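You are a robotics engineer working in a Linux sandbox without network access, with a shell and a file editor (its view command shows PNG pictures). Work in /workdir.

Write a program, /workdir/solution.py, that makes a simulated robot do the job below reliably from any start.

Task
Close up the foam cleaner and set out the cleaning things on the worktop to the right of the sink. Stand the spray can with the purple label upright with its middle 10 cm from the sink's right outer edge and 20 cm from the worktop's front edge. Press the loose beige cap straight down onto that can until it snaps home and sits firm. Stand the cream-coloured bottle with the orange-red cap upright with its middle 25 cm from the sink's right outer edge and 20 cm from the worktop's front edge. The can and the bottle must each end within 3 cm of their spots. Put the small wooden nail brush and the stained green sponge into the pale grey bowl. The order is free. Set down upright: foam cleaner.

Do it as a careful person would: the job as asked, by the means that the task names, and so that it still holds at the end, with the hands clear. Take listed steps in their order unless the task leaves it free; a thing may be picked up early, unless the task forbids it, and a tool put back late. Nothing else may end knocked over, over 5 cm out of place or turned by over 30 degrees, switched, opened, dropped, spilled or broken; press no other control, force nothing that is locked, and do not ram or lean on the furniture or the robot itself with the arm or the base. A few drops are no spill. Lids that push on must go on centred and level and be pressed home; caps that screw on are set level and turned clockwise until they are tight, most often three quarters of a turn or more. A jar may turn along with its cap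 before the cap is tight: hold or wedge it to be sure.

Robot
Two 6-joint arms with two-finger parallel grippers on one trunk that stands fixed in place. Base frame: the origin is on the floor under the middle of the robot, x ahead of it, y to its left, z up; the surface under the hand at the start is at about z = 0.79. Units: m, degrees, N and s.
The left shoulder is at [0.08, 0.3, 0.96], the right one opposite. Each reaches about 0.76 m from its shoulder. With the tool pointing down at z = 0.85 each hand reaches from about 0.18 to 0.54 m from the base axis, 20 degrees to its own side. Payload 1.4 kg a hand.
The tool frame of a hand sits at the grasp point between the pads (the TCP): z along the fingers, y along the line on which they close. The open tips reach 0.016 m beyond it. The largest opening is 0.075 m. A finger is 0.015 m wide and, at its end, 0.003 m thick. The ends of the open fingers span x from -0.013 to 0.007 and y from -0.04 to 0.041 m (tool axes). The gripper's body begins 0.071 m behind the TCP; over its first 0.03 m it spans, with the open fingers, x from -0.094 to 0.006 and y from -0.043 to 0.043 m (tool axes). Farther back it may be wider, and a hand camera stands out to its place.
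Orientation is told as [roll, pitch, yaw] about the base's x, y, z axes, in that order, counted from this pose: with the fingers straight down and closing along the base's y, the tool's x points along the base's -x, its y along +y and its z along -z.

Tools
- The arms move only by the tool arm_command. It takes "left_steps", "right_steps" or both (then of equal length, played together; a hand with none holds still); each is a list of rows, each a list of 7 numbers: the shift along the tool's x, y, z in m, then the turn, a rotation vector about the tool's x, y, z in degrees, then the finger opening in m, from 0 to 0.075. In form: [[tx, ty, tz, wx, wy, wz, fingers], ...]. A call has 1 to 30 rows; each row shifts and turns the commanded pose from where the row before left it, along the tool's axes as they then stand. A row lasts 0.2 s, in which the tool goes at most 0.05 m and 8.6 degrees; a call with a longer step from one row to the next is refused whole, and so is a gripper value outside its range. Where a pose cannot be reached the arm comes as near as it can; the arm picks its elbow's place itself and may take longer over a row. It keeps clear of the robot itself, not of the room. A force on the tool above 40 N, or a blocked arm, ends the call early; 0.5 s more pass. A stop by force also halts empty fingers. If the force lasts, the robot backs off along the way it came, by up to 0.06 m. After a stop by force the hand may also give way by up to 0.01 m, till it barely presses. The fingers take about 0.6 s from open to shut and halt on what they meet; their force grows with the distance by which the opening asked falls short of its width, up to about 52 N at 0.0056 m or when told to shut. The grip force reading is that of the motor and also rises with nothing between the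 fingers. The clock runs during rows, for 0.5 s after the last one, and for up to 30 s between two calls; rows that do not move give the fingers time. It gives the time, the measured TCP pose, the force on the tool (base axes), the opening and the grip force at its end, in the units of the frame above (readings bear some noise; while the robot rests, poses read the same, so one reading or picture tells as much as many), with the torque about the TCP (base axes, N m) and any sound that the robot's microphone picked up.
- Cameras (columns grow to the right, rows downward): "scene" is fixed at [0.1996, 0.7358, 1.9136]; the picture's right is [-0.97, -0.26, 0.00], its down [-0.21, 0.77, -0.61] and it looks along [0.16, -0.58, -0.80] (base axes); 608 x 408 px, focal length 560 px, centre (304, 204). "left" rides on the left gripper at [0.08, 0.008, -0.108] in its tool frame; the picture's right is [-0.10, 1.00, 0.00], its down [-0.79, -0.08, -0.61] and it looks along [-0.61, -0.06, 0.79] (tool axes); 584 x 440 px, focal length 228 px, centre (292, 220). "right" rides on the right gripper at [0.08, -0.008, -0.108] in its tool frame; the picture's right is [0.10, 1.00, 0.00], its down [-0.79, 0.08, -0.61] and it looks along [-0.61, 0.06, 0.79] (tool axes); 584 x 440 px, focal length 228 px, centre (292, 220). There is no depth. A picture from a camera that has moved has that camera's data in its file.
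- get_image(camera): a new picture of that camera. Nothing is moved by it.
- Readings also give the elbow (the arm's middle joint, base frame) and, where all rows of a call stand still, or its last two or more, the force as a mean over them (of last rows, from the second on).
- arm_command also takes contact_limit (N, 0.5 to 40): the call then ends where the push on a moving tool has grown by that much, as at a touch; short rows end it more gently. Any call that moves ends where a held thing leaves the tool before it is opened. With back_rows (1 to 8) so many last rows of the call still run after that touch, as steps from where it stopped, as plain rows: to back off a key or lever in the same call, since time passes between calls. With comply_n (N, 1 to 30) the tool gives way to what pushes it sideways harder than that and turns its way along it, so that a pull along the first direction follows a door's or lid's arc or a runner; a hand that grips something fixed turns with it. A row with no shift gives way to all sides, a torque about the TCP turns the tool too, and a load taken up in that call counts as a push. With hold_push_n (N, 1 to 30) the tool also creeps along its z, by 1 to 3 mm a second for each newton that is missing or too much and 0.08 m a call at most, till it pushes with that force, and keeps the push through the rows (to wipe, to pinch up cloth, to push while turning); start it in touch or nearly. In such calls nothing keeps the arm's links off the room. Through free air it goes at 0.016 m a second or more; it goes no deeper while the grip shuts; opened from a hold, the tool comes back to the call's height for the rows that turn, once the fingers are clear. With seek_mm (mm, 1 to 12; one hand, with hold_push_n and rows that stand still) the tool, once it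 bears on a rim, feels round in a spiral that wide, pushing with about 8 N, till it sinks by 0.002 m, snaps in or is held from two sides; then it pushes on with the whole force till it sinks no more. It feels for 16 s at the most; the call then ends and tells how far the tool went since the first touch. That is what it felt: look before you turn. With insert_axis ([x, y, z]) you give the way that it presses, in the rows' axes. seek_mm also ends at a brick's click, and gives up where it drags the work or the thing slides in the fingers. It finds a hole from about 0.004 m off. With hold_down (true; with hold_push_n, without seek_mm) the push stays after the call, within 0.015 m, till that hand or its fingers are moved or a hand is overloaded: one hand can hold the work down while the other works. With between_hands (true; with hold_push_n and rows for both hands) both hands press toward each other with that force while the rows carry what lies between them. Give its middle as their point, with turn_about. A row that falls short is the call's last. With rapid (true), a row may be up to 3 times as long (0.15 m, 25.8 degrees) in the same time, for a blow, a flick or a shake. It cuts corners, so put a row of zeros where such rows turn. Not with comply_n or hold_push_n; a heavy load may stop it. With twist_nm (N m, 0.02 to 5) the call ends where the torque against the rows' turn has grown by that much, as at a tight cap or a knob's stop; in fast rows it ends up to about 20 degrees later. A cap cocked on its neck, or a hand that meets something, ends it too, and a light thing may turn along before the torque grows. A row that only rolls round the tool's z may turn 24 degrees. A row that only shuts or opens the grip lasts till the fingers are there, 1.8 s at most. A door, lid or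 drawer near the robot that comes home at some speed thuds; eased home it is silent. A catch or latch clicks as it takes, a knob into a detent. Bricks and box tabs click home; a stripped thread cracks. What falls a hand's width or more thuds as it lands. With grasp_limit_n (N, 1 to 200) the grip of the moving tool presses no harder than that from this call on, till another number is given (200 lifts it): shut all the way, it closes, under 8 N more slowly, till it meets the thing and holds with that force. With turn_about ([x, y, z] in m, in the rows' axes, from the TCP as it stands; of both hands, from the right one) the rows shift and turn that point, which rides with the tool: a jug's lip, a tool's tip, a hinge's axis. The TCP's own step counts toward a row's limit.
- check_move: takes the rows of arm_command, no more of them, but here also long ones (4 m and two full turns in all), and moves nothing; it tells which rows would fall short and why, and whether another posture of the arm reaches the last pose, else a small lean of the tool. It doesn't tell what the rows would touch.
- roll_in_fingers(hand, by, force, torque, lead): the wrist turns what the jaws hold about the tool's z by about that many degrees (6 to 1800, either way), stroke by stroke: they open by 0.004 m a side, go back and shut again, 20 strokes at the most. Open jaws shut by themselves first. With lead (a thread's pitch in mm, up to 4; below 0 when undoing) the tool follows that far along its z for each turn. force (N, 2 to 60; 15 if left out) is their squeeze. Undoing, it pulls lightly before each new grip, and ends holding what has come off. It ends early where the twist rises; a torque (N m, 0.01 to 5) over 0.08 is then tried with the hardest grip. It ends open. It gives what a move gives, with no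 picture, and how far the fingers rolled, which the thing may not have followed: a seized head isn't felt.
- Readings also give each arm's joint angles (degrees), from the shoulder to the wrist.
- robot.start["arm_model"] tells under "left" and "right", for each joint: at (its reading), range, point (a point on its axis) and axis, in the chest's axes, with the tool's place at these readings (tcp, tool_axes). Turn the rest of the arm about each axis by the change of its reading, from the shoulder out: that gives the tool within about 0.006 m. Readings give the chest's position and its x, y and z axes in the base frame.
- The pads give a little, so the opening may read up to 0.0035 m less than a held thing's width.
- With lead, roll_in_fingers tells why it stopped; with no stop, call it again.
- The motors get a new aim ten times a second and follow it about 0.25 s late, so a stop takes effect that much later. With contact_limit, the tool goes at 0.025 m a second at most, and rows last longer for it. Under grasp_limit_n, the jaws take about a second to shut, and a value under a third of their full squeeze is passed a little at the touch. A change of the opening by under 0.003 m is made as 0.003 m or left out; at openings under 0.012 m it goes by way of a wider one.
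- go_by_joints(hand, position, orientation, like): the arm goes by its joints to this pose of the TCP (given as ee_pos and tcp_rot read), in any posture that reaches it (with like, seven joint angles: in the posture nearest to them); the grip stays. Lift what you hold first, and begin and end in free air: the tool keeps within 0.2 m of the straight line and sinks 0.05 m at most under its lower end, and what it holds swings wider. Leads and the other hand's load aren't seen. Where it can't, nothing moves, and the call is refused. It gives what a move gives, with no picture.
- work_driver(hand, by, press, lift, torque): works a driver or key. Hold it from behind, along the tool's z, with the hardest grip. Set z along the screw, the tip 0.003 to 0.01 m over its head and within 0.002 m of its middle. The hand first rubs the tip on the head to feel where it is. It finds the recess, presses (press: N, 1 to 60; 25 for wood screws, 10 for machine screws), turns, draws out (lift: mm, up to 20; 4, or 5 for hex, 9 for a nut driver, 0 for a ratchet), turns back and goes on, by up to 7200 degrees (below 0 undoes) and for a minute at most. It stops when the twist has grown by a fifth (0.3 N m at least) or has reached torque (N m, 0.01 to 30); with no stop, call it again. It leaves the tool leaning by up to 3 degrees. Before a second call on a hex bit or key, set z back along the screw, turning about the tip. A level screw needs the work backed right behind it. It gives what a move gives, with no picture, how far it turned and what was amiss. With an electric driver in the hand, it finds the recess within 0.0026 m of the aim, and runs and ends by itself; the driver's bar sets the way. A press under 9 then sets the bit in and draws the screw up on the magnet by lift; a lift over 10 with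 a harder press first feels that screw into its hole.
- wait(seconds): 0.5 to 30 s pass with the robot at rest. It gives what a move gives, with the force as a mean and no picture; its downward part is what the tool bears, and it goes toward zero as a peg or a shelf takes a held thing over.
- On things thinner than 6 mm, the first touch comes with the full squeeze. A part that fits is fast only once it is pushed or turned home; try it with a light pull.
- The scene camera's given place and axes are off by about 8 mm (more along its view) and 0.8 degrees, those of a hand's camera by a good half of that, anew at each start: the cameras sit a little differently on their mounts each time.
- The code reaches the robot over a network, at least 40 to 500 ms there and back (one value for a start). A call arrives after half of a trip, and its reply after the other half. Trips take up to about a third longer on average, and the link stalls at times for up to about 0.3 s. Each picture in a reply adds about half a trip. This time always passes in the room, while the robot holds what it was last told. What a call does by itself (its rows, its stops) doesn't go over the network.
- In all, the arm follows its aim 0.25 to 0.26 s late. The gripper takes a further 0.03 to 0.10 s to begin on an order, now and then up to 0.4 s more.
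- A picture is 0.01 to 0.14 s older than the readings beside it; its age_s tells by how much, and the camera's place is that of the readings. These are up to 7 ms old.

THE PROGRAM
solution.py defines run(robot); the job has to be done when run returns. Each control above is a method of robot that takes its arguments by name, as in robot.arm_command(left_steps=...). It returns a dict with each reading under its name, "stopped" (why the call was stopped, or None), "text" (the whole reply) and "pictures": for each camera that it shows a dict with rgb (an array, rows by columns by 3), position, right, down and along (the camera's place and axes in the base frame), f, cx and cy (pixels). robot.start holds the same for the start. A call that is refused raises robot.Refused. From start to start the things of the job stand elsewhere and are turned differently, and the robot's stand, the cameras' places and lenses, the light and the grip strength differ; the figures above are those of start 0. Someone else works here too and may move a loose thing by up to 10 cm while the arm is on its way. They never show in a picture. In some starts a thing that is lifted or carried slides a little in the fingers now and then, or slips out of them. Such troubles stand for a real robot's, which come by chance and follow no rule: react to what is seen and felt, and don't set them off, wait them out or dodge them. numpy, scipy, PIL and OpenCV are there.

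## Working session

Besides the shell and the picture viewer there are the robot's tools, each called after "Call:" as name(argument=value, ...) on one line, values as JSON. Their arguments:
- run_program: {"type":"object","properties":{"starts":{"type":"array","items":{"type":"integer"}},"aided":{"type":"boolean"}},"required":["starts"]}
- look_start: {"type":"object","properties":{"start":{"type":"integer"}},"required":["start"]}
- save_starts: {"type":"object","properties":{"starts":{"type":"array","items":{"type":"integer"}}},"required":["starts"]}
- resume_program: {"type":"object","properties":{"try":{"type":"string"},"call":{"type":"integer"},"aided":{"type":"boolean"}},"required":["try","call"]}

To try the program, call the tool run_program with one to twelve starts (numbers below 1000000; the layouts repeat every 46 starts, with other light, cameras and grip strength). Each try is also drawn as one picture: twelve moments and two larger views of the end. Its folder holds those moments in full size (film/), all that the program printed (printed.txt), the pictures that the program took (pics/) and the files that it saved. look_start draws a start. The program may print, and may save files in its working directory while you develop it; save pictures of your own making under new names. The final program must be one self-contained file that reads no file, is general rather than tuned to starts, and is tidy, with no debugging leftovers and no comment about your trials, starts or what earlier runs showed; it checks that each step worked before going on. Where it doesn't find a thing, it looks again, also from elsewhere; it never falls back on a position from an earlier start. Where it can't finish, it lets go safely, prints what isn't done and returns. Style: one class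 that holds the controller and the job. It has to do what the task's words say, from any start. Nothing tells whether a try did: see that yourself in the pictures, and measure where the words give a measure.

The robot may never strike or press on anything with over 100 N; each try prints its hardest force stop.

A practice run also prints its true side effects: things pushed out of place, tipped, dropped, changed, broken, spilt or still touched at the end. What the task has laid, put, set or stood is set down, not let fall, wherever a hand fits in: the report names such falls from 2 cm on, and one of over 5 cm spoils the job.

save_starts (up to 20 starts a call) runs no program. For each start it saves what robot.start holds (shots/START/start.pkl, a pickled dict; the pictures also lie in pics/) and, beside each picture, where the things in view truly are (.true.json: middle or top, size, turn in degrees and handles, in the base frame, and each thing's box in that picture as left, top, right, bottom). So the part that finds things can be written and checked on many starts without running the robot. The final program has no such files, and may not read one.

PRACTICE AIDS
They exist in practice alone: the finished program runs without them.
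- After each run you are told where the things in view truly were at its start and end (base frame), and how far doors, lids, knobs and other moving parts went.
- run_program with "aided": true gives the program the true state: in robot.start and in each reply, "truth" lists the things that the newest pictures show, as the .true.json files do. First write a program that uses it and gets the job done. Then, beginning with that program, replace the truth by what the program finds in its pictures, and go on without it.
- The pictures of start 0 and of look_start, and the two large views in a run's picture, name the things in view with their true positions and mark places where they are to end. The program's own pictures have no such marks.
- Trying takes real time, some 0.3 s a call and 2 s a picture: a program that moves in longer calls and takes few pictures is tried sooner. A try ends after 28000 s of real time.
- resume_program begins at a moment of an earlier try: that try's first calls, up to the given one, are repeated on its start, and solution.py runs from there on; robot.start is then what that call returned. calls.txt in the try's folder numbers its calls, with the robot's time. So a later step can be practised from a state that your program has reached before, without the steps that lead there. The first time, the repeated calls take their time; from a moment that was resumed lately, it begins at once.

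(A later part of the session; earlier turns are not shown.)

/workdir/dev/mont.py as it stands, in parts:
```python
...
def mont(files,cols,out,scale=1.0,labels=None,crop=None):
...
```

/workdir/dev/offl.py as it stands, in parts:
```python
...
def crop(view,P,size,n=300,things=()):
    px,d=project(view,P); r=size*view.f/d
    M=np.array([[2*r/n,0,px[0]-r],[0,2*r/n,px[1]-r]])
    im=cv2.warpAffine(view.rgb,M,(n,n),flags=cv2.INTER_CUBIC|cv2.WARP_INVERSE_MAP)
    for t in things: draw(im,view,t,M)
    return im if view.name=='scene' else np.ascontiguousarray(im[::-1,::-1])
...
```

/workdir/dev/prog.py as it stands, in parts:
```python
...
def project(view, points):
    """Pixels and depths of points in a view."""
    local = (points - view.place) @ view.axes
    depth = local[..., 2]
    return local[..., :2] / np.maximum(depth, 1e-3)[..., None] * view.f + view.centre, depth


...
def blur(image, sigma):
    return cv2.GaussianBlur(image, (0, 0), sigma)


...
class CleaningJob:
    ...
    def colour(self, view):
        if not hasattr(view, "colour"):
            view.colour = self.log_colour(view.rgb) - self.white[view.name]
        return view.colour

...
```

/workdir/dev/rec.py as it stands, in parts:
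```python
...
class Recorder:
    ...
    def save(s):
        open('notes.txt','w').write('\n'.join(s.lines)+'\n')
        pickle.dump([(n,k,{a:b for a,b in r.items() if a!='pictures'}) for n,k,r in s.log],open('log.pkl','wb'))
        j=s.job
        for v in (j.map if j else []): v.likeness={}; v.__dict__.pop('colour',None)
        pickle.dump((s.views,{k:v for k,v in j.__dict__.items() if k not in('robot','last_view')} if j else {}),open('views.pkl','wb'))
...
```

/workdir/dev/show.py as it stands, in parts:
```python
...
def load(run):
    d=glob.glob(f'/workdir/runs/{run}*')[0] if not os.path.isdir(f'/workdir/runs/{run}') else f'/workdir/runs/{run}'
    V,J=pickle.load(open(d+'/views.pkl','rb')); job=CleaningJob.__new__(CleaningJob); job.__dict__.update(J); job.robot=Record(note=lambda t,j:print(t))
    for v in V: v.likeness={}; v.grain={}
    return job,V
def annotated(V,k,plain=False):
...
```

Call:
run_program(starts=[0,1,5,11,14,16])

```text
start 0: the program ran to its end; ended at 293 s after 113 calls; force stops 0; side effects: nail brush was dropped, not set down; nail brush was let fall 5 cm into its place; picture: runs/017_start0/film.png
truly, at the start (base frame, m): foam cleaner can middle [0.565, -0.026, 0.865], turned -12.0 degrees; sink-side worktop top [0.44, -0.11, 0.79], turned -90.0 degrees; cream cleaner bottle middle [0.737, -0.011, 0.911], turned -98.0 degrees; nail brush middle [0.341, -0.374, 0.807], turned -62.0 degrees; cleaning bowl middle [0.608, -0.337, 0.824], turned -2.0 degrees; old scouring sponge middle [0.35, -0.2, 0.808]; used sediment cartridge middle [0.456, 0.3, 0.729], turned -89.0 degrees; used granular carbon cartridge middle [0.488, 0.245, 0.726], turned -90.0 degrees; used sediment cartridge middle [0.464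, 0.157, 0.727], turned -90.0 degrees; used carbon block cartridge middle [0.527, 0.185, 0.725], turned -80.0 degrees; dish cloth middle [0.598, 0.411, 0.745], its own corners [[0.54, 0.448, 0.755], [0.653, 0.445, 0.754], [0.654, 0.4, 0.657], [0.542, 0.392, 0.657]], 25% lying open; foam can cap middle [0.35, -0.03, 0.813], turned -90.0 degrees; chopstick middle [0.65, -0.125, 0.905], turned -90.0 degrees; chopstick middle [0.664, -0.126, 0.905], turned -90.0 degrees; mixer lever middle [0.716, 0.362, 0.876], turned to 0.0 degrees (shut 0.0, open 28.0); chopstick middle [0.678, -0.127, 0.904], turned -90.0 degrees
truly, at the end (base frame, m): foam cleaner can middle [0.468, -0.042, 0.865], turned -6.0 degrees; sink-side worktop top [0.44, -0.11, 0.79], turned -90.0 degrees; cream cleaner bottle middle [0.737, -0.011, 0.911], turned -98.0 degrees; nail brush middle [0.626, -0.31, 0.843], turned -91.0 degrees; cleaning bowl middle [0.608, -0.337, 0.824], turned -2.0 degrees; old scouring sponge middle [0.444, -0.252, 0.81]; foam can button middle [0.468, -0.042, 0.951], slid to -0.0 (shut 0.0, open 0.003); used sediment cartridge middle [0.464, 0.157, 0.727], turned -90.0 degrees; used carbon block cartridge middle [0.527, 0.185, 0.725], turned -80.0 degrees; used granular carbon cartridge middle [0.488, 0.245, 0.726], turned -90.0 degrees; used sediment cartridge middle [0.456, 0.3, 0.729], turned -89.0 degrees; chopstick middle [0.65, -0.125, 0.905], turned -90.0 degrees; chopstick holder middle [0.674, -0.099, 0.865], turned -94.0 degrees; chopstick middle [0.664, -0.126, 0.905], turned -90.0 degrees; chopstick middle [0.678, -0.127, 0.904], turned -90.0 degrees; chopstick middle [0.691, -0.127, 0.904], turned -90.0 degrees
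truly, parts that move: mixer lever turns from 0 (shut) to 28 (open) degrees: 0 at the start, 0 to 0 on the way, 0 at the end; foam can button slides from 0 (shut) to 3 (open) mm: -0 at the start, -0 to -0 on the way, -0 at the end; top drawer slides from 0 (shut) to 400 (open) mm: 0 at the start, 0 to 0 on the way, 0 at the end; drinking tap lever turns from 0 (shut) to 90 (open) degrees: 90 at the start, 90 to 90 on the way, 90 at the end

start 1: the program ran to its end; ended at 265 s after 115 calls; force stops 0; side effects: foam can/cap on the floor; nail brush was dropped, not set down; nail brush was let fall 8 cm into its place; picture: runs/017_start1/film.png
truly, at the start (base frame, m): foam cleaner can middle [0.649, -0.033, 0.865], turned 77.0 degrees; sink-side worktop top [0.44, -0.16, 0.79], turned -90.0 degrees; cream cleaner bottle middle [0.737, -0.061, 0.911], turned -98.0 degrees; nail brush middle [0.345, -0.425, 0.807], turned -126.0 degrees; cleaning bowl middle [0.521, -0.557, 0.824], turned -171.0 degrees; old scouring sponge middle [0.35, -0.25, 0.808]; used sediment cartridge middle [0.456, 0.25, 0.729], turned -89.0 degrees; used granular carbon cartridge middle [0.488, 0.195, 0.726], turned -90.0 degrees; foam can cap middle [0.35, -0.08, 0.813], turned -90.0 degrees; dish cloth middle [0.598, 0.361, 0.745], its own corners [[0.54, 0.398, 0.755], [0.653, 0.395, 0.754], [0.654, 0.35, 0.657], [0.542, 0.342, 0.657]], 25% lying open; used sediment cartridge middle [0.464, 0.107, 0.727], turned -90.0 degrees; used carbon block cartridge middle [0.527, 0.135, 0.725], turned -80.0 degrees; chopstick middle [0.65, -0.175, 0.905], turned -90.0 degrees; chopstick middle [0.664, -0.176, 0.905], turned -90.0 degrees; chopstick middle [0.678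, -0.177, 0.904], turned -90.0 degrees; chopstick holder middle [0.674, -0.149, 0.865], turned -94.0 degrees
truly, at the end (base frame, m): foam cleaner can middle [0.467, -0.086, 0.865], turned 47.0 degrees; sink-side worktop top [0.44, -0.16, 0.79], turned -90.0 degrees; cream cleaner bottle middle [0.737, -0.061, 0.911], turned -98.0 degrees; nail brush middle [0.495, -0.427, 0.807], turned -126.0 degrees; cleaning bowl middle [0.521, -0.557, 0.824], turned -171.0 degrees; old scouring sponge middle [0.524, -0.57, 0.838]; foam can button middle [0.467, -0.086, 0.951], slid to -0.0 (shut 0.0, open 0.003); used sediment cartridge middle [0.464, 0.107, 0.727], turned -90.0 degrees; used carbon block cartridge middle [0.527, 0.135, 0.725], turned -80.0 degrees; used granular carbon cartridge middle [0.488, 0.195, 0.726], turned -90.0 degrees; used sediment cartridge middle [0.456, 0.25, 0.729], turned -89.0 degrees; chopstick middle [0.65, -0.175, 0.905], turned -90.0 degrees; chopstick holder middle [0.674, -0.149, 0.865], turned -94.0 degrees; chopstick middle [0.664, -0.176, 0.905], turned -90.0 degrees; chopstick middle [0.678, -0.177, 0.904], turned -90.0 degrees; chopstick middle [0.691, -0.177, 0.904], turned -90.0 degrees
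truly, parts that move: foam can button slides from 0 (shut) to 3 (open) mm: -0 at the start, -0 to -0 on the way, -0 at the end; mixer lever turns from 0 (shut) to 28 (open) degrees: 0 at the start, 0 to 0 on the way, 0 at the end; mixer spout turns from 0 (shut) to 80 (open) degrees: 0 at the start, 0 to 0 on the way, 0 at the end; top drawer slides from 0 (shut) to 400 (open) mm: 0 at the start, 0 to 0 on the way, 0 at the end; drinking tap lever turns from 0 (shut) to 90 (open) degrees: 90 at the start, 90 to 90 on the way, 90 at the end

start 5: the program ran to its end; ended at 263 s after 113 calls; force stops 0; side effects: none; picture: runs/017_start5/film.png
truly, at the start (base frame, m): foam cleaner can middle [0.679, 0.142, 0.865], turned -114.0 degrees; sink-side worktop top [0.44, 0.04, 0.79], turned -90.0 degrees; cream cleaner bottle middle [0.737, 0.139, 0.911], turned -98.0 degrees; nail brush middle [0.35, -0.154, 0.807], turned 141.0 degrees; cleaning bowl middle [0.509, -0.356, 0.824], turned -39.0 degrees; old scouring sponge middle [0.35, -0.05, 0.808]; used sediment cartridge middle [0.464, 0.307, 0.727], turned -90.0 degrees; foam can cap middle [0.35, 0.12, 0.813], turned -90.0 degrees; used granular carbon cartridge middle [0.488, 0.395, 0.726], turned -90.0 degrees; used carbon block cartridge middle [0.527, 0.335, 0.725], turned -80.0 degrees; used sediment cartridge middle [0.456, 0.45, 0.729], turned -89.0 degrees; foam can button middle [0.679, 0.142, 0.951], slid to -0.0 (shut 0.0, open 0.003); adjustable spanner middle [0.68, -0.48, 0.798], turned -78.0 degrees; dish cloth middle [0.598, 0.561, 0.745], its own corners [[0.54, 0.598, 0.755], [0.653, 0.595, 0.754], [0.654, 0.55, 0.657], [0.542, 0.542, 0.657]], 25% lying open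; drinking tap lever middle [0.751, 0.243, 0.829], turned to 90.0 degrees (shut 0.0, open 90.0); chopstick holder middle [0.674, 0.051, 0.865], turned -94.0 degrees
truly, at the end (base frame, m): foam cleaner can middle [0.467, 0.11, 0.865], turned -114.0 degrees; sink-side worktop top [0.44, 0.04, 0.79], turned -90.0 degrees; cream cleaner bottle middle [0.737, 0.139, 0.911], turned -98.0 degrees; nail brush middle [0.429, -0.259, 0.807], turned -73.0 degrees; cleaning bowl middle [0.509, -0.356, 0.824], turned -39.0 degrees; old scouring sponge middle [0.474, -0.216, 0.839]; foam can button middle [0.467, 0.11, 0.951], slid to -0.0 (shut 0.0, open 0.003); foam can cap middle [0.363, 0.18, 0.821], turned 54.0 degrees; chopstick middle [0.649, 0.035, 0.898], turned -56.0 degrees; chopstick middle [0.663, 0.034, 0.898], turned -57.0 degrees; chopstick middle [0.677, 0.033, 0.898], turned -57.0 degrees; chopstick holder middle [0.674, 0.051, 0.865], turned -94.0 degrees; chopstick middle [0.691, 0.032, 0.898], turned -57.0 degrees; used sediment cartridge middle [0.464, 0.307, 0.727], turned -90.0 degrees; used carbon block cartridge middle [0.527, 0.335, 0.725], turned -80.0 degrees; used sediment cartridge middle [0.456, 0.45, 0.729], turned -89.0 degrees
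truly, parts that move: foam can button slides from 0 (shut) to 3 (open) mm: -0 at the start, -0 to -0 on the way, -0 at the end; drinking tap lever turns from 0 (shut) to 90 (open) degrees: 90 at the start, 90 to 90 on the way, 90 at the end; top drawer slides from 0 (shut) to 400 (open) mm: 0 at the start, 0 to 0 on the way, 0 at the end; tank cupboard door turns from 0 (shut) to 110 (open) degrees: 0 at the start, 0 to 0 on the way, 0 at the end

start 11: the program ran to its end; ended at 252 s after 113 calls; force stops 0; side effects: nail brush was dropped, not set down; nail brush was let fall 6 cm into its place; picture: runs/017_start11/film.png
truly, at the start (base frame, m): foam cleaner can middle [0.568, -0.061, 0.865], turned -56.0 degrees; sink-side worktop top [0.44, -0.11, 0.79], turned -90.0 degrees; cream cleaner bottle middle [0.737, -0.011, 0.911], turned -98.0 degrees; nail brush middle [0.396, -0.499, 0.807], turned 174.0 degrees; cleaning bowl middle [0.438, -0.384, 0.824], turned 87.0 degrees; old scouring sponge middle [0.35, -0.2, 0.808]; used sediment cartridge middle [0.456, 0.3, 0.729], turned -89.0 degrees; used granular carbon cartridge middle [0.488, 0.245, 0.726], turned -90.0 degrees; used sediment cartridge middle [0.464, 0.157, 0.727], turned -90.0 degrees; used carbon block cartridge middle [0.527, 0.185, 0.725], turned -80.0 degrees; dish cloth middle [0.598, 0.411, 0.745], its own corners [[0.54, 0.448, 0.755], [0.653, 0.445, 0.754], [0.654, 0.4, 0.657], [0.542, 0.392, 0.657]], 25% lying open; foam can cap middle [0.35, -0.03, 0.813], turned -90.0 degrees; foam can button middle [0.568, -0.061, 0.951], slid to -0.0 (shut 0.0, open 0.003); chopstick middle [0.65, -0.125, 0.905], turned -90.0 degrees; chopstick middle [0.664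, -0.126, 0.905], turned -90.0 degrees; mixer lever middle [0.716, 0.362, 0.876], turned to 0.0 degrees (shut 0.0, open 28.0)
truly, at the end (base frame, m): foam cleaner can middle [0.471, -0.039, 0.865], turned -50.0 degrees; sink-side worktop top [0.44, -0.11, 0.79], turned -90.0 degrees; cream cleaner bottle middle [0.737, -0.011, 0.911], turned -98.0 degrees; nail brush middle [0.403, -0.501, 0.807], turned -159.0 degrees; cleaning bowl middle [0.438, -0.384, 0.824], turned 87.0 degrees; old scouring sponge middle [0.434, -0.382, 0.841]; foam can button middle [0.471, -0.039, 0.951], slid to -0.0 (shut 0.0, open 0.003); used sediment cartridge middle [0.464, 0.157, 0.727], turned -90.0 degrees; used carbon block cartridge middle [0.527, 0.185, 0.725], turned -80.0 degrees; used granular carbon cartridge middle [0.488, 0.245, 0.726], turned -90.0 degrees; chopstick middle [0.65, -0.125, 0.905], turned -90.0 degrees; chopstick middle [0.664, -0.126, 0.905], turned -90.0 degrees; chopstick holder middle [0.674, -0.099, 0.865], turned -94.0 degrees; used sediment cartridge middle [0.456, 0.3, 0.729], turned -89.0 degrees; chopstick middle [0.678, -0.127, 0.904], turned -90.0 degrees; chopstick middle [0.691, -0.127, 0.904], turned -90.0 degrees
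truly, parts that move: foam can button slides from 0 (shut) to 3 (open) mm: -0 at the start, -0 to -0 on the way, -0 at the end; mixer lever turns from 0 (shut) to 28 (open) degrees: 0 at the start, 0 to 0 on the way, 0 at the end; top drawer slides from 0 (shut) to 400 (open) mm: 0 at the start, 0 to 0 on the way, 0 at the end; middle drawer slides from 0 (shut) to 400 (open) mm: 0 at the start, 0 to 0 on the way, 0 at the end; mixer spout turns from 0 (shut) to 80 (open) degrees: 0 at the start, 0 to 0 on the way, 0 at the end; drinking tap lever turns from 0 (shut) to 90 (open) degrees: 90 at the start, 90 to 90 on the way, 90 at the end

start 14: the program ran to its end; ended at 292 s after 122 calls; force stops 0; side effects: foam can/cap is still touched; nail brush was dropped, not set down; nail brush was let fall 8 cm into its place; picture: runs/017_start14/film.png
truly, at the start (base frame, m): foam cleaner can middle [0.531, 0.17, 0.865], turned -82.0 degrees; sink-side worktop top [0.39, 0.09, 0.79], turned -90.0 degrees; cream cleaner bottle middle [0.687, 0.189, 0.911], turned -98.0 degrees; nail brush middle [0.281, -0.151, 0.807], turned -102.0 degrees; cleaning bowl middle [0.493, -0.32, 0.824], turned 0.0 degrees; old scouring sponge middle [0.3, 0.0, 0.808]; used sediment cartridge middle [0.414, 0.357, 0.727], turned -90.0 degrees; foam can cap middle [0.3, 0.17, 0.813], turned -90.0 degrees; foam can button middle [0.531, 0.17, 0.951], slid to -0.0 (shut 0.0, open 0.003); used carbon block cartridge middle [0.477, 0.385, 0.725], turned -80.0 degrees; used granular carbon cartridge middle [0.438, 0.445, 0.726], turned -90.0 degrees; used sediment cartridge middle [0.406, 0.5, 0.729], turned -89.0 degrees; adjustable spanner middle [0.63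, -0.43, 0.798], turned -78.0 degrees; chopstick holder middle [0.624, 0.101, 0.865], turned -94.0 degrees; chopstick middle [0.6, 0.075, 0.905], turned -90.0 degrees; drinking tap lever middle [0.701, 0.293, 0.829], turned to 90.0 degrees (shut 0.0, open 90.0)
truly, at the end (base frame, m): foam cleaner can middle [0.422, 0.155, 0.865], turned -83.0 degrees; sink-side worktop top [0.39, 0.09, 0.79], turned -90.0 degrees; cream cleaner bottle middle [0.687, 0.189, 0.911], turned -98.0 degrees; cleaning bowl middle [0.493, -0.32, 0.824], turned 0.0 degrees; old scouring sponge middle [0.49, -0.322, 0.84]; foam can button middle [0.422, 0.155, 0.951], slid to -0.0 (shut 0.0, open 0.003); foam can cap middle [0.196, 0.178, 0.818], turned -65.0 degrees; chopstick middle [0.6, 0.075, 0.905], turned -90.0 degrees; chopstick middle [0.614, 0.074, 0.905], turned -90.0 degrees; chopstick middle [0.628, 0.073, 0.904], turned -90.0 degrees; chopstick holder middle [0.624, 0.101, 0.865], turned -94.0 degrees; chopstick middle [0.641, 0.073, 0.904], turned -90.0 degrees; used sediment cartridge middle [0.414, 0.357, 0.727], turned -90.0 degrees; used sediment cartridge middle [0.406, 0.5, 0.729], turned -89.0 degrees; cream cleaner bottle cap middle [0.687, 0.189, 1.026], turned -98.0 degrees; used carbon block cartridge middle [0.477, 0.385, 0.725], turned -80.0 degrees
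truly, parts that move: foam can button slides from 0 (shut) to 3 (open) mm: -0 at the start, -0 to -0 on the way, -0 at the end; drinking tap lever turns from 0 (shut) to 90 (open) degrees: 90 at the start, 90 to 90 on the way, 90 at the end; top drawer slides from 0 (shut) to 400 (open) mm: 0 at the start, 0 to 0 on the way, 0 at the end

start 16: the program ran to its end; ended at 292 s after 112 calls; force stops 0; side effects: foam can/cap on the floor; nail brush was dropped, not set down; nail brush was let fall 8 cm into its place; picture: runs/017_start16/film.png
truly, at the start (base frame, m): foam cleaner can middle [0.543, 0.078, 0.865], turned -53.0 degrees; sink-side worktop top [0.44, -0.06, 0.79], turned -90.0 degrees; cream cleaner bottle middle [0.737, 0.039, 0.911], turned -98.0 degrees; nail brush middle [0.398, -0.277, 0.807], turned 176.0 degrees; cleaning bowl middle [0.562, -0.327, 0.824], turned -14.0 degrees; old scouring sponge middle [0.35, -0.15, 0.808]; used sediment cartridge middle [0.456, 0.35, 0.729], turned -89.0 degrees; used granular carbon cartridge middle [0.488, 0.295, 0.726], turned -90.0 degrees; used sediment cartridge middle [0.464, 0.207, 0.727], turned -90.0 degrees; used carbon block cartridge middle [0.527, 0.235, 0.725], turned -80.0 degrees; foam can button middle [0.543, 0.078, 0.951], slid to -0.0 (shut 0.0, open 0.003); foam can cap middle [0.35, 0.02, 0.813], turned -90.0 degrees; dish cloth middle [0.598, 0.461, 0.745], its own corners [[0.54, 0.498, 0.755], [0.653, 0.495, 0.754], [0.654, 0.45, 0.657], [0.542, 0.442, 0.657]], 25% lying open; chopstick middle [0.65, -0.075, 0.905], turned -90.0 degrees; chopstick middle [0.664, -0.076, 0.905], turned -90.0 degrees; top drawer middle [0.489, -0.522, 0.627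], slid to 0.0 (shut 0.0, open 0.4)
truly, at the end (base frame, m): foam cleaner can middle [0.47, 0.017, 0.865], turned -55.0 degrees; sink-side worktop top [0.44, -0.06, 0.79], turned -90.0 degrees; cream cleaner bottle middle [0.737, 0.039, 0.911], turned -98.0 degrees; nail brush middle [0.346, -0.254, 0.807], turned -37.0 degrees; cleaning bowl middle [0.562, -0.327, 0.824], turned -14.0 degrees; old scouring sponge middle [0.493, -0.218, 0.822]; foam can button middle [0.47, 0.017, 0.951], slid to -0.0 (shut 0.0, open 0.003); chopstick middle [0.65, -0.075, 0.905], turned -90.0 degrees; chopstick middle [0.664, -0.076, 0.905], turned -90.0 degrees; used sediment cartridge middle [0.464, 0.207, 0.727], turned -90.0 degrees; chopstick middle [0.678, -0.077, 0.904], turned -90.0 degrees; chopstick holder middle [0.674, -0.049, 0.865], turned -94.0 degrees; chopstick middle [0.691, -0.077, 0.904], turned -90.0 degrees; used carbon block cartridge middle [0.527, 0.235, 0.725], turned -80.0 degrees; cream cleaner bottle cap middle [0.737, 0.039, 1.026], turned -98.0 degrees; used granular carbon cartridge middle [0.488, 0.295, 0.726], turned -90.0 degrees
truly, parts that move: foam can button slides from 0 (shut) to 3 (open) mm: -0 at the start, -0 to -0 on the way, -0 at the end; top drawer slides from 0 (shut) to 400 (open) mm: 0 at the start, 0 to 0 on the way, 0 at the end; mixer lever turns from 0 (shut) to 28 (open) degrees: 0 at the start, 0 to 0 on the way, 0 at the end; drinking tap lever turns from 0 (shut) to 90 (open) degrees: 90 at the start, 90 to 90 on the way, 90 at the end
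```

```bash
cd /workdir/dev; cat > t_drops.py <<'E'
from show import *
import re
ims=[];lab=[]
for run in sys.argv[1:]:
    job,V=load(run)
    for l in open(f'/workdir/runs/{run}/notes.txt'):
        m=re.match(r'\d+\|(\d+) DROPPED (\w+)',l)
        if m and m[2]!='brush':
            k=int(m[1])+3; im=annotated(V,k,True); ims.append(im[150:440,100:484]); lab.append(f'{run[9:]} {m[2]} {k}')
mont(ims,4,'/tmp/m.png',0.95,labels=lab)
E
python3 t_drops.py $(cd ../runs; ls -d 017_*)
```

```text
(no output)
```

View /tmp/m.png

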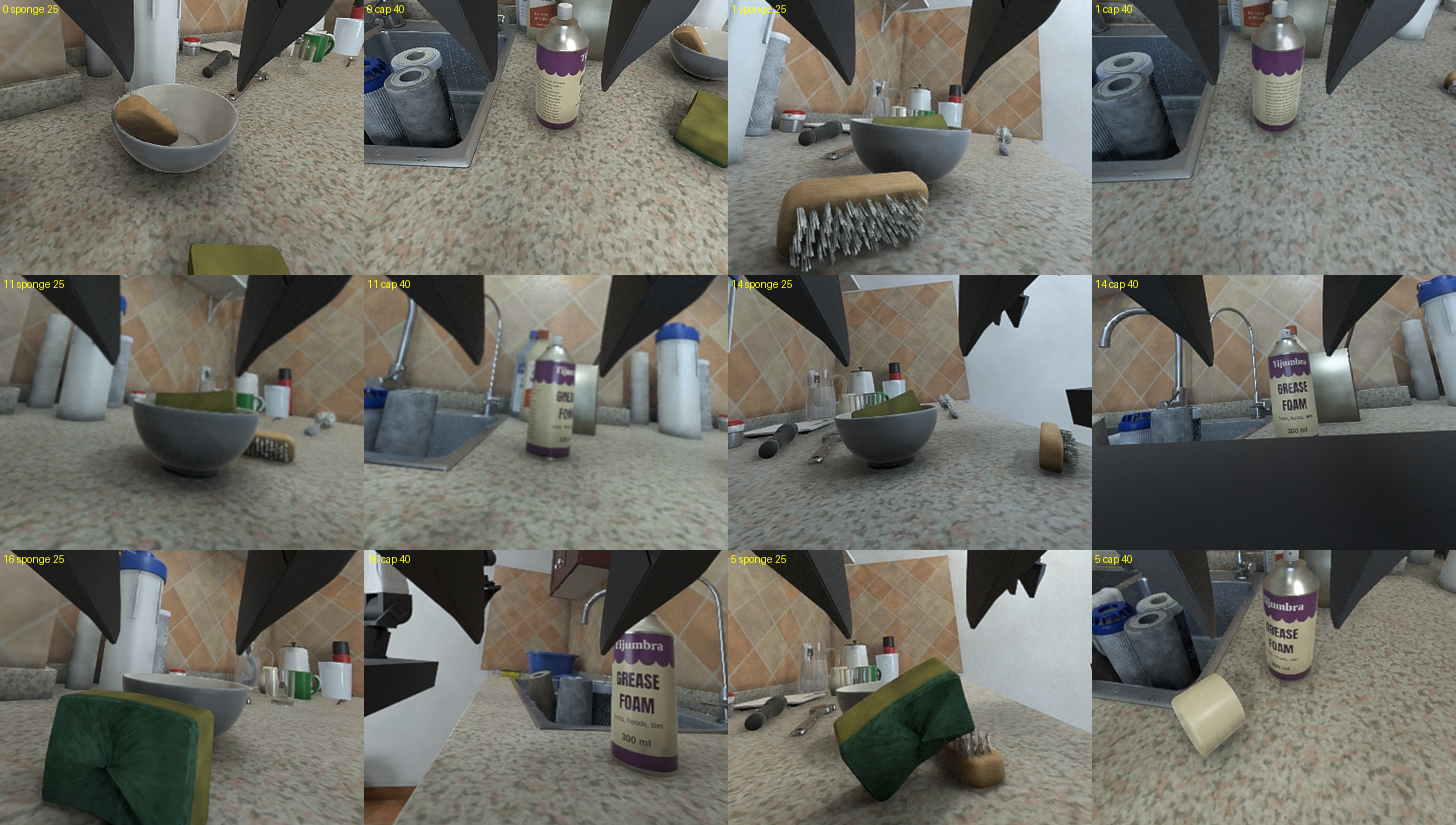

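```bash
cd /workdir; grep -v "^[0-9|]*   " runs/012_start56/notes.txt | cut -c1-130 | sed -n '/gripped bottle/,+9p' | head -12; python3 -c "
from PIL import Image
im=Image.open('runs/012_start56/film.png'); im.crop((0,400,1280,1000)).resize((960,450)).save('/tmp/m.png')"
```

```text
149|44 gripped bottle 30.80 39.90
153|44 STOP stopped in row 2 (left hand): the held thing left the tool; the commanded pose is now the measured one clock: 332.4 le
155|44 TROUBLE the arm was stopped
155|44 release bottle [780.8 -20.5 875. ] 9.91
158|45 search bottle [628.5 138.1 790. ] -39.51 0.19 0.00 0.51
158|45 travel left [ 559.2   69.2 1134.5] room [34.3 34.3 57.3]
160|46 search bottle [749.  -8. 790.] -98.11 0.43 0.93 1.50
161|47 grip bottle left 1.57 5 [ 3.   0.   0.   3.5 49.3]
161|47 travel left [ 676.1   24.6 1026.2] room [57.5 54.9 54.9]
164|48 recheck bottle [-7.5  4.   0. ] 0.38 0.81 1.33
171|50 gripped bottle 30.80 40.00
175|51 held bottle 30.80 [-2.1  1.2 -0.7  0.5  0.8  0. ] 17.02 0.27 slid [ 2.1 -1.1  1.3  0.  -0.   0. ] 16.64
```

View /tmp/m.png

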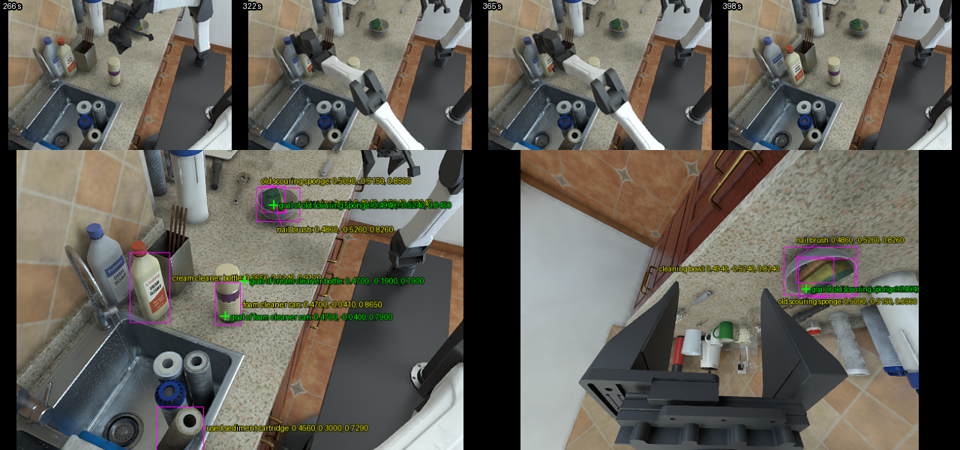

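```bash
cd /workdir/dev; cp -r ../src src_v2; grep -n "self.kinds\[\|KINDS\[" ../src/*.py | cut -c8-150; cat > t_col.py <<'E'
from show import *
def col(run,k,pts):
    job,V=load(run); v=V[k]; c=blur(job.colour(v),1.5)
    px=project(v,np.array(pts))[0]
    print(run,k,v.name,[np.round(c[int(y),int(x)],2).tolist() for x,y in px if 0<=x<c.shape[1] and 0<=y<c.shape[0]])
for k in (23,24,25,26): col('017_start0',k,[[.444,-.252,.822],[.626,-.31,.85]])
for k in (23,25,26): col('017_start1',k,[[.524,-.57,.855]])
for k in (23,25,26): col('017_start11',k,[[.434,-.382,.858]])
for k in (23,25,26): col('017_start14',k,[[.49,-.322,.858]])
for k in (16,25,26): col('016_start65',k,[[.48,-.431,.812],[.47,-.431,.815],[.48,-.42,.815]])
E
python3 t_col.py
```

```text
45_things.py:12:        kind = self.kinds[thing.name]
45_things.py:24:        kind = self.kinds[name]
45_things.py:79:        kind = self.kinds[thing.name]
45_things.py:106:        moves = np.diag([1, 1, 0, 0, 0, 20.0])[[0, 1, 5] if self.kinds[thing.name].turns else [0, 1]]
45_things.py:128:            placed(self.kinds[name].blocks, thing.place, heading_of(thing.axes[:, 0]))
50_move.py:79:        width = self.kinds[arm.held.name].grip.width
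50_move.py:102:            points = held.place + hull(*self.kinds[held.name].outlines)[::2] @ held.axes.T
50_move.py:144:                   self.kinds[held.name].grip.weight if held else 0.0)
55_find.py:54:            if thing.seen > 0.6 and thing.sureness < SURE and thing.contrast < 0.7 * self.kinds[name].contrast:
55_find.py:60:        return self.things[name].place + self.things[name].axes @ self.kinds[name].patch
55_find.py:113:            share = (sample(self.likeness(view, KINDS[name].colour), pixels) * seen).sum() / (seen.sum() + 20)
60_hand.py:5:        return np.clip(self.kinds[name].grip.width + 0.02, 0.03, OPEN)
60_hand.py:9:        rise = self.kinds[name].grip.rise
60_hand.py:14:        name, grip = thing.name, self.kinds[thing.name].grip
60_hand.py:60:        for now, back in itertools.pairwise([*self.kinds[name].grip.looks, 0.0]):
60_hand.py:79:        grip = self.kinds[name].grip
60_hand.py:100:        squeeze = max(1 - (self.width(arm) + 0.003) / self.kinds[held.name].grip.width, 0)
60_hand.py:122:        if self.kinds[held.name].grip.tracked:
60_hand.py:125:        pixels = project(view, place + hull(*self.kinds[held.name].outlines) @ axes.T)[0]
70_job.py:37:        self.set_down(arm, 0.04, min(KINDS[name].grip.width + 0.012, OPEN))
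70_job.py:51:        taken = np.vstack([self.scenery(["holder"]), placed(KINDS[name].blocks, spot, 0)])
70_job.py:55:            own = placed(KINDS["holder"].blocks, place, heading_of(holder.axes[:, 0]))
70_job.py:153:        self.kinds["can"] = KINDS["capped can"]
70_job.py:175:            ("press the cap onto the can", self.kinds["can"] is KINDS["capped can"], self.close_can),
017_start0 23 scene [[-0.0, -0.4699999988079071, -0.3700000047683716], [0.07000000029802322, -0.07999999821186066, -0.12999999523162842]]
017_start0 24 right [[0.0, -0.46000000834465027, -0.46000000834465027], [-0.03999999910593033, 0.10000000149011612, -0.20000000298023224]]
017_start0 25 right [[0.17000000178813934, -0.2199999988079071, -0.20999999344348907]]
017_start0 26 right [[0.0, -0.41999998688697815, -0.47999998927116394], [-0.009999999776482582, 0.05000000074505806, -0.5199999809265137]]
017_start1 23 scene [[-0.009999999776482582, -0.46000000834465027, -0.47999998927116394]]
017_start1 25 right [[-0.029999999329447746, -0.2199999988079071, -0.23999999463558197]]
017_start1 26 right [[-0.019999999552965164, -0.44999998807907104, -0.4399999976158142]]
017_start11 23 scene [[0.0, -0.47999998927116394, -0.4699999988079071]]
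017_start11 25 right [[0.009999999776482582, -0.46000000834465027, -0.7900000214576721]]
017_start11 26 left [[-0.009999999776482582, -0.46000000834465027, -0.7900000214576721]]
017_start14 23 scene [[-0.0, -0.47999998927116394, -0.6200000047683716]]
017_start14 25 left [[-0.019999999552965164, -0.4399999976158142, -0.6299999952316284]]
017_start14 26 left [[-0.019999999552965164, -0.46000000834465027, -0.5899999737739563]]
016_start65 16 scene [[0.09000000357627869, -0.14000000059604645, -0.7900000214576721], [0.09000000357627869, -0.1599999964237213, -0.6700000166893005], [-0.009999999776482582, 0.0, -0.36000001430511475]]
016_start65 25 right [[0.15000000596046448, -0.1599999964237213, -0.5899999737739563], [0.14000000059604645, -0.15000000596046448, -0.5600000023841858], [-0.009999999776482582, 0.029999999329447746, -0.5199999809265137]]
016_start65 26 right [[0.05999999865889549, -0.03999999910593033, -0.5199999809265137], [-0.009999999776482582, 0.05000000074505806, -0.23000000417232513], [-0.05000000074505806, 0.12999999523162842, -0.4000000059604645]]
```

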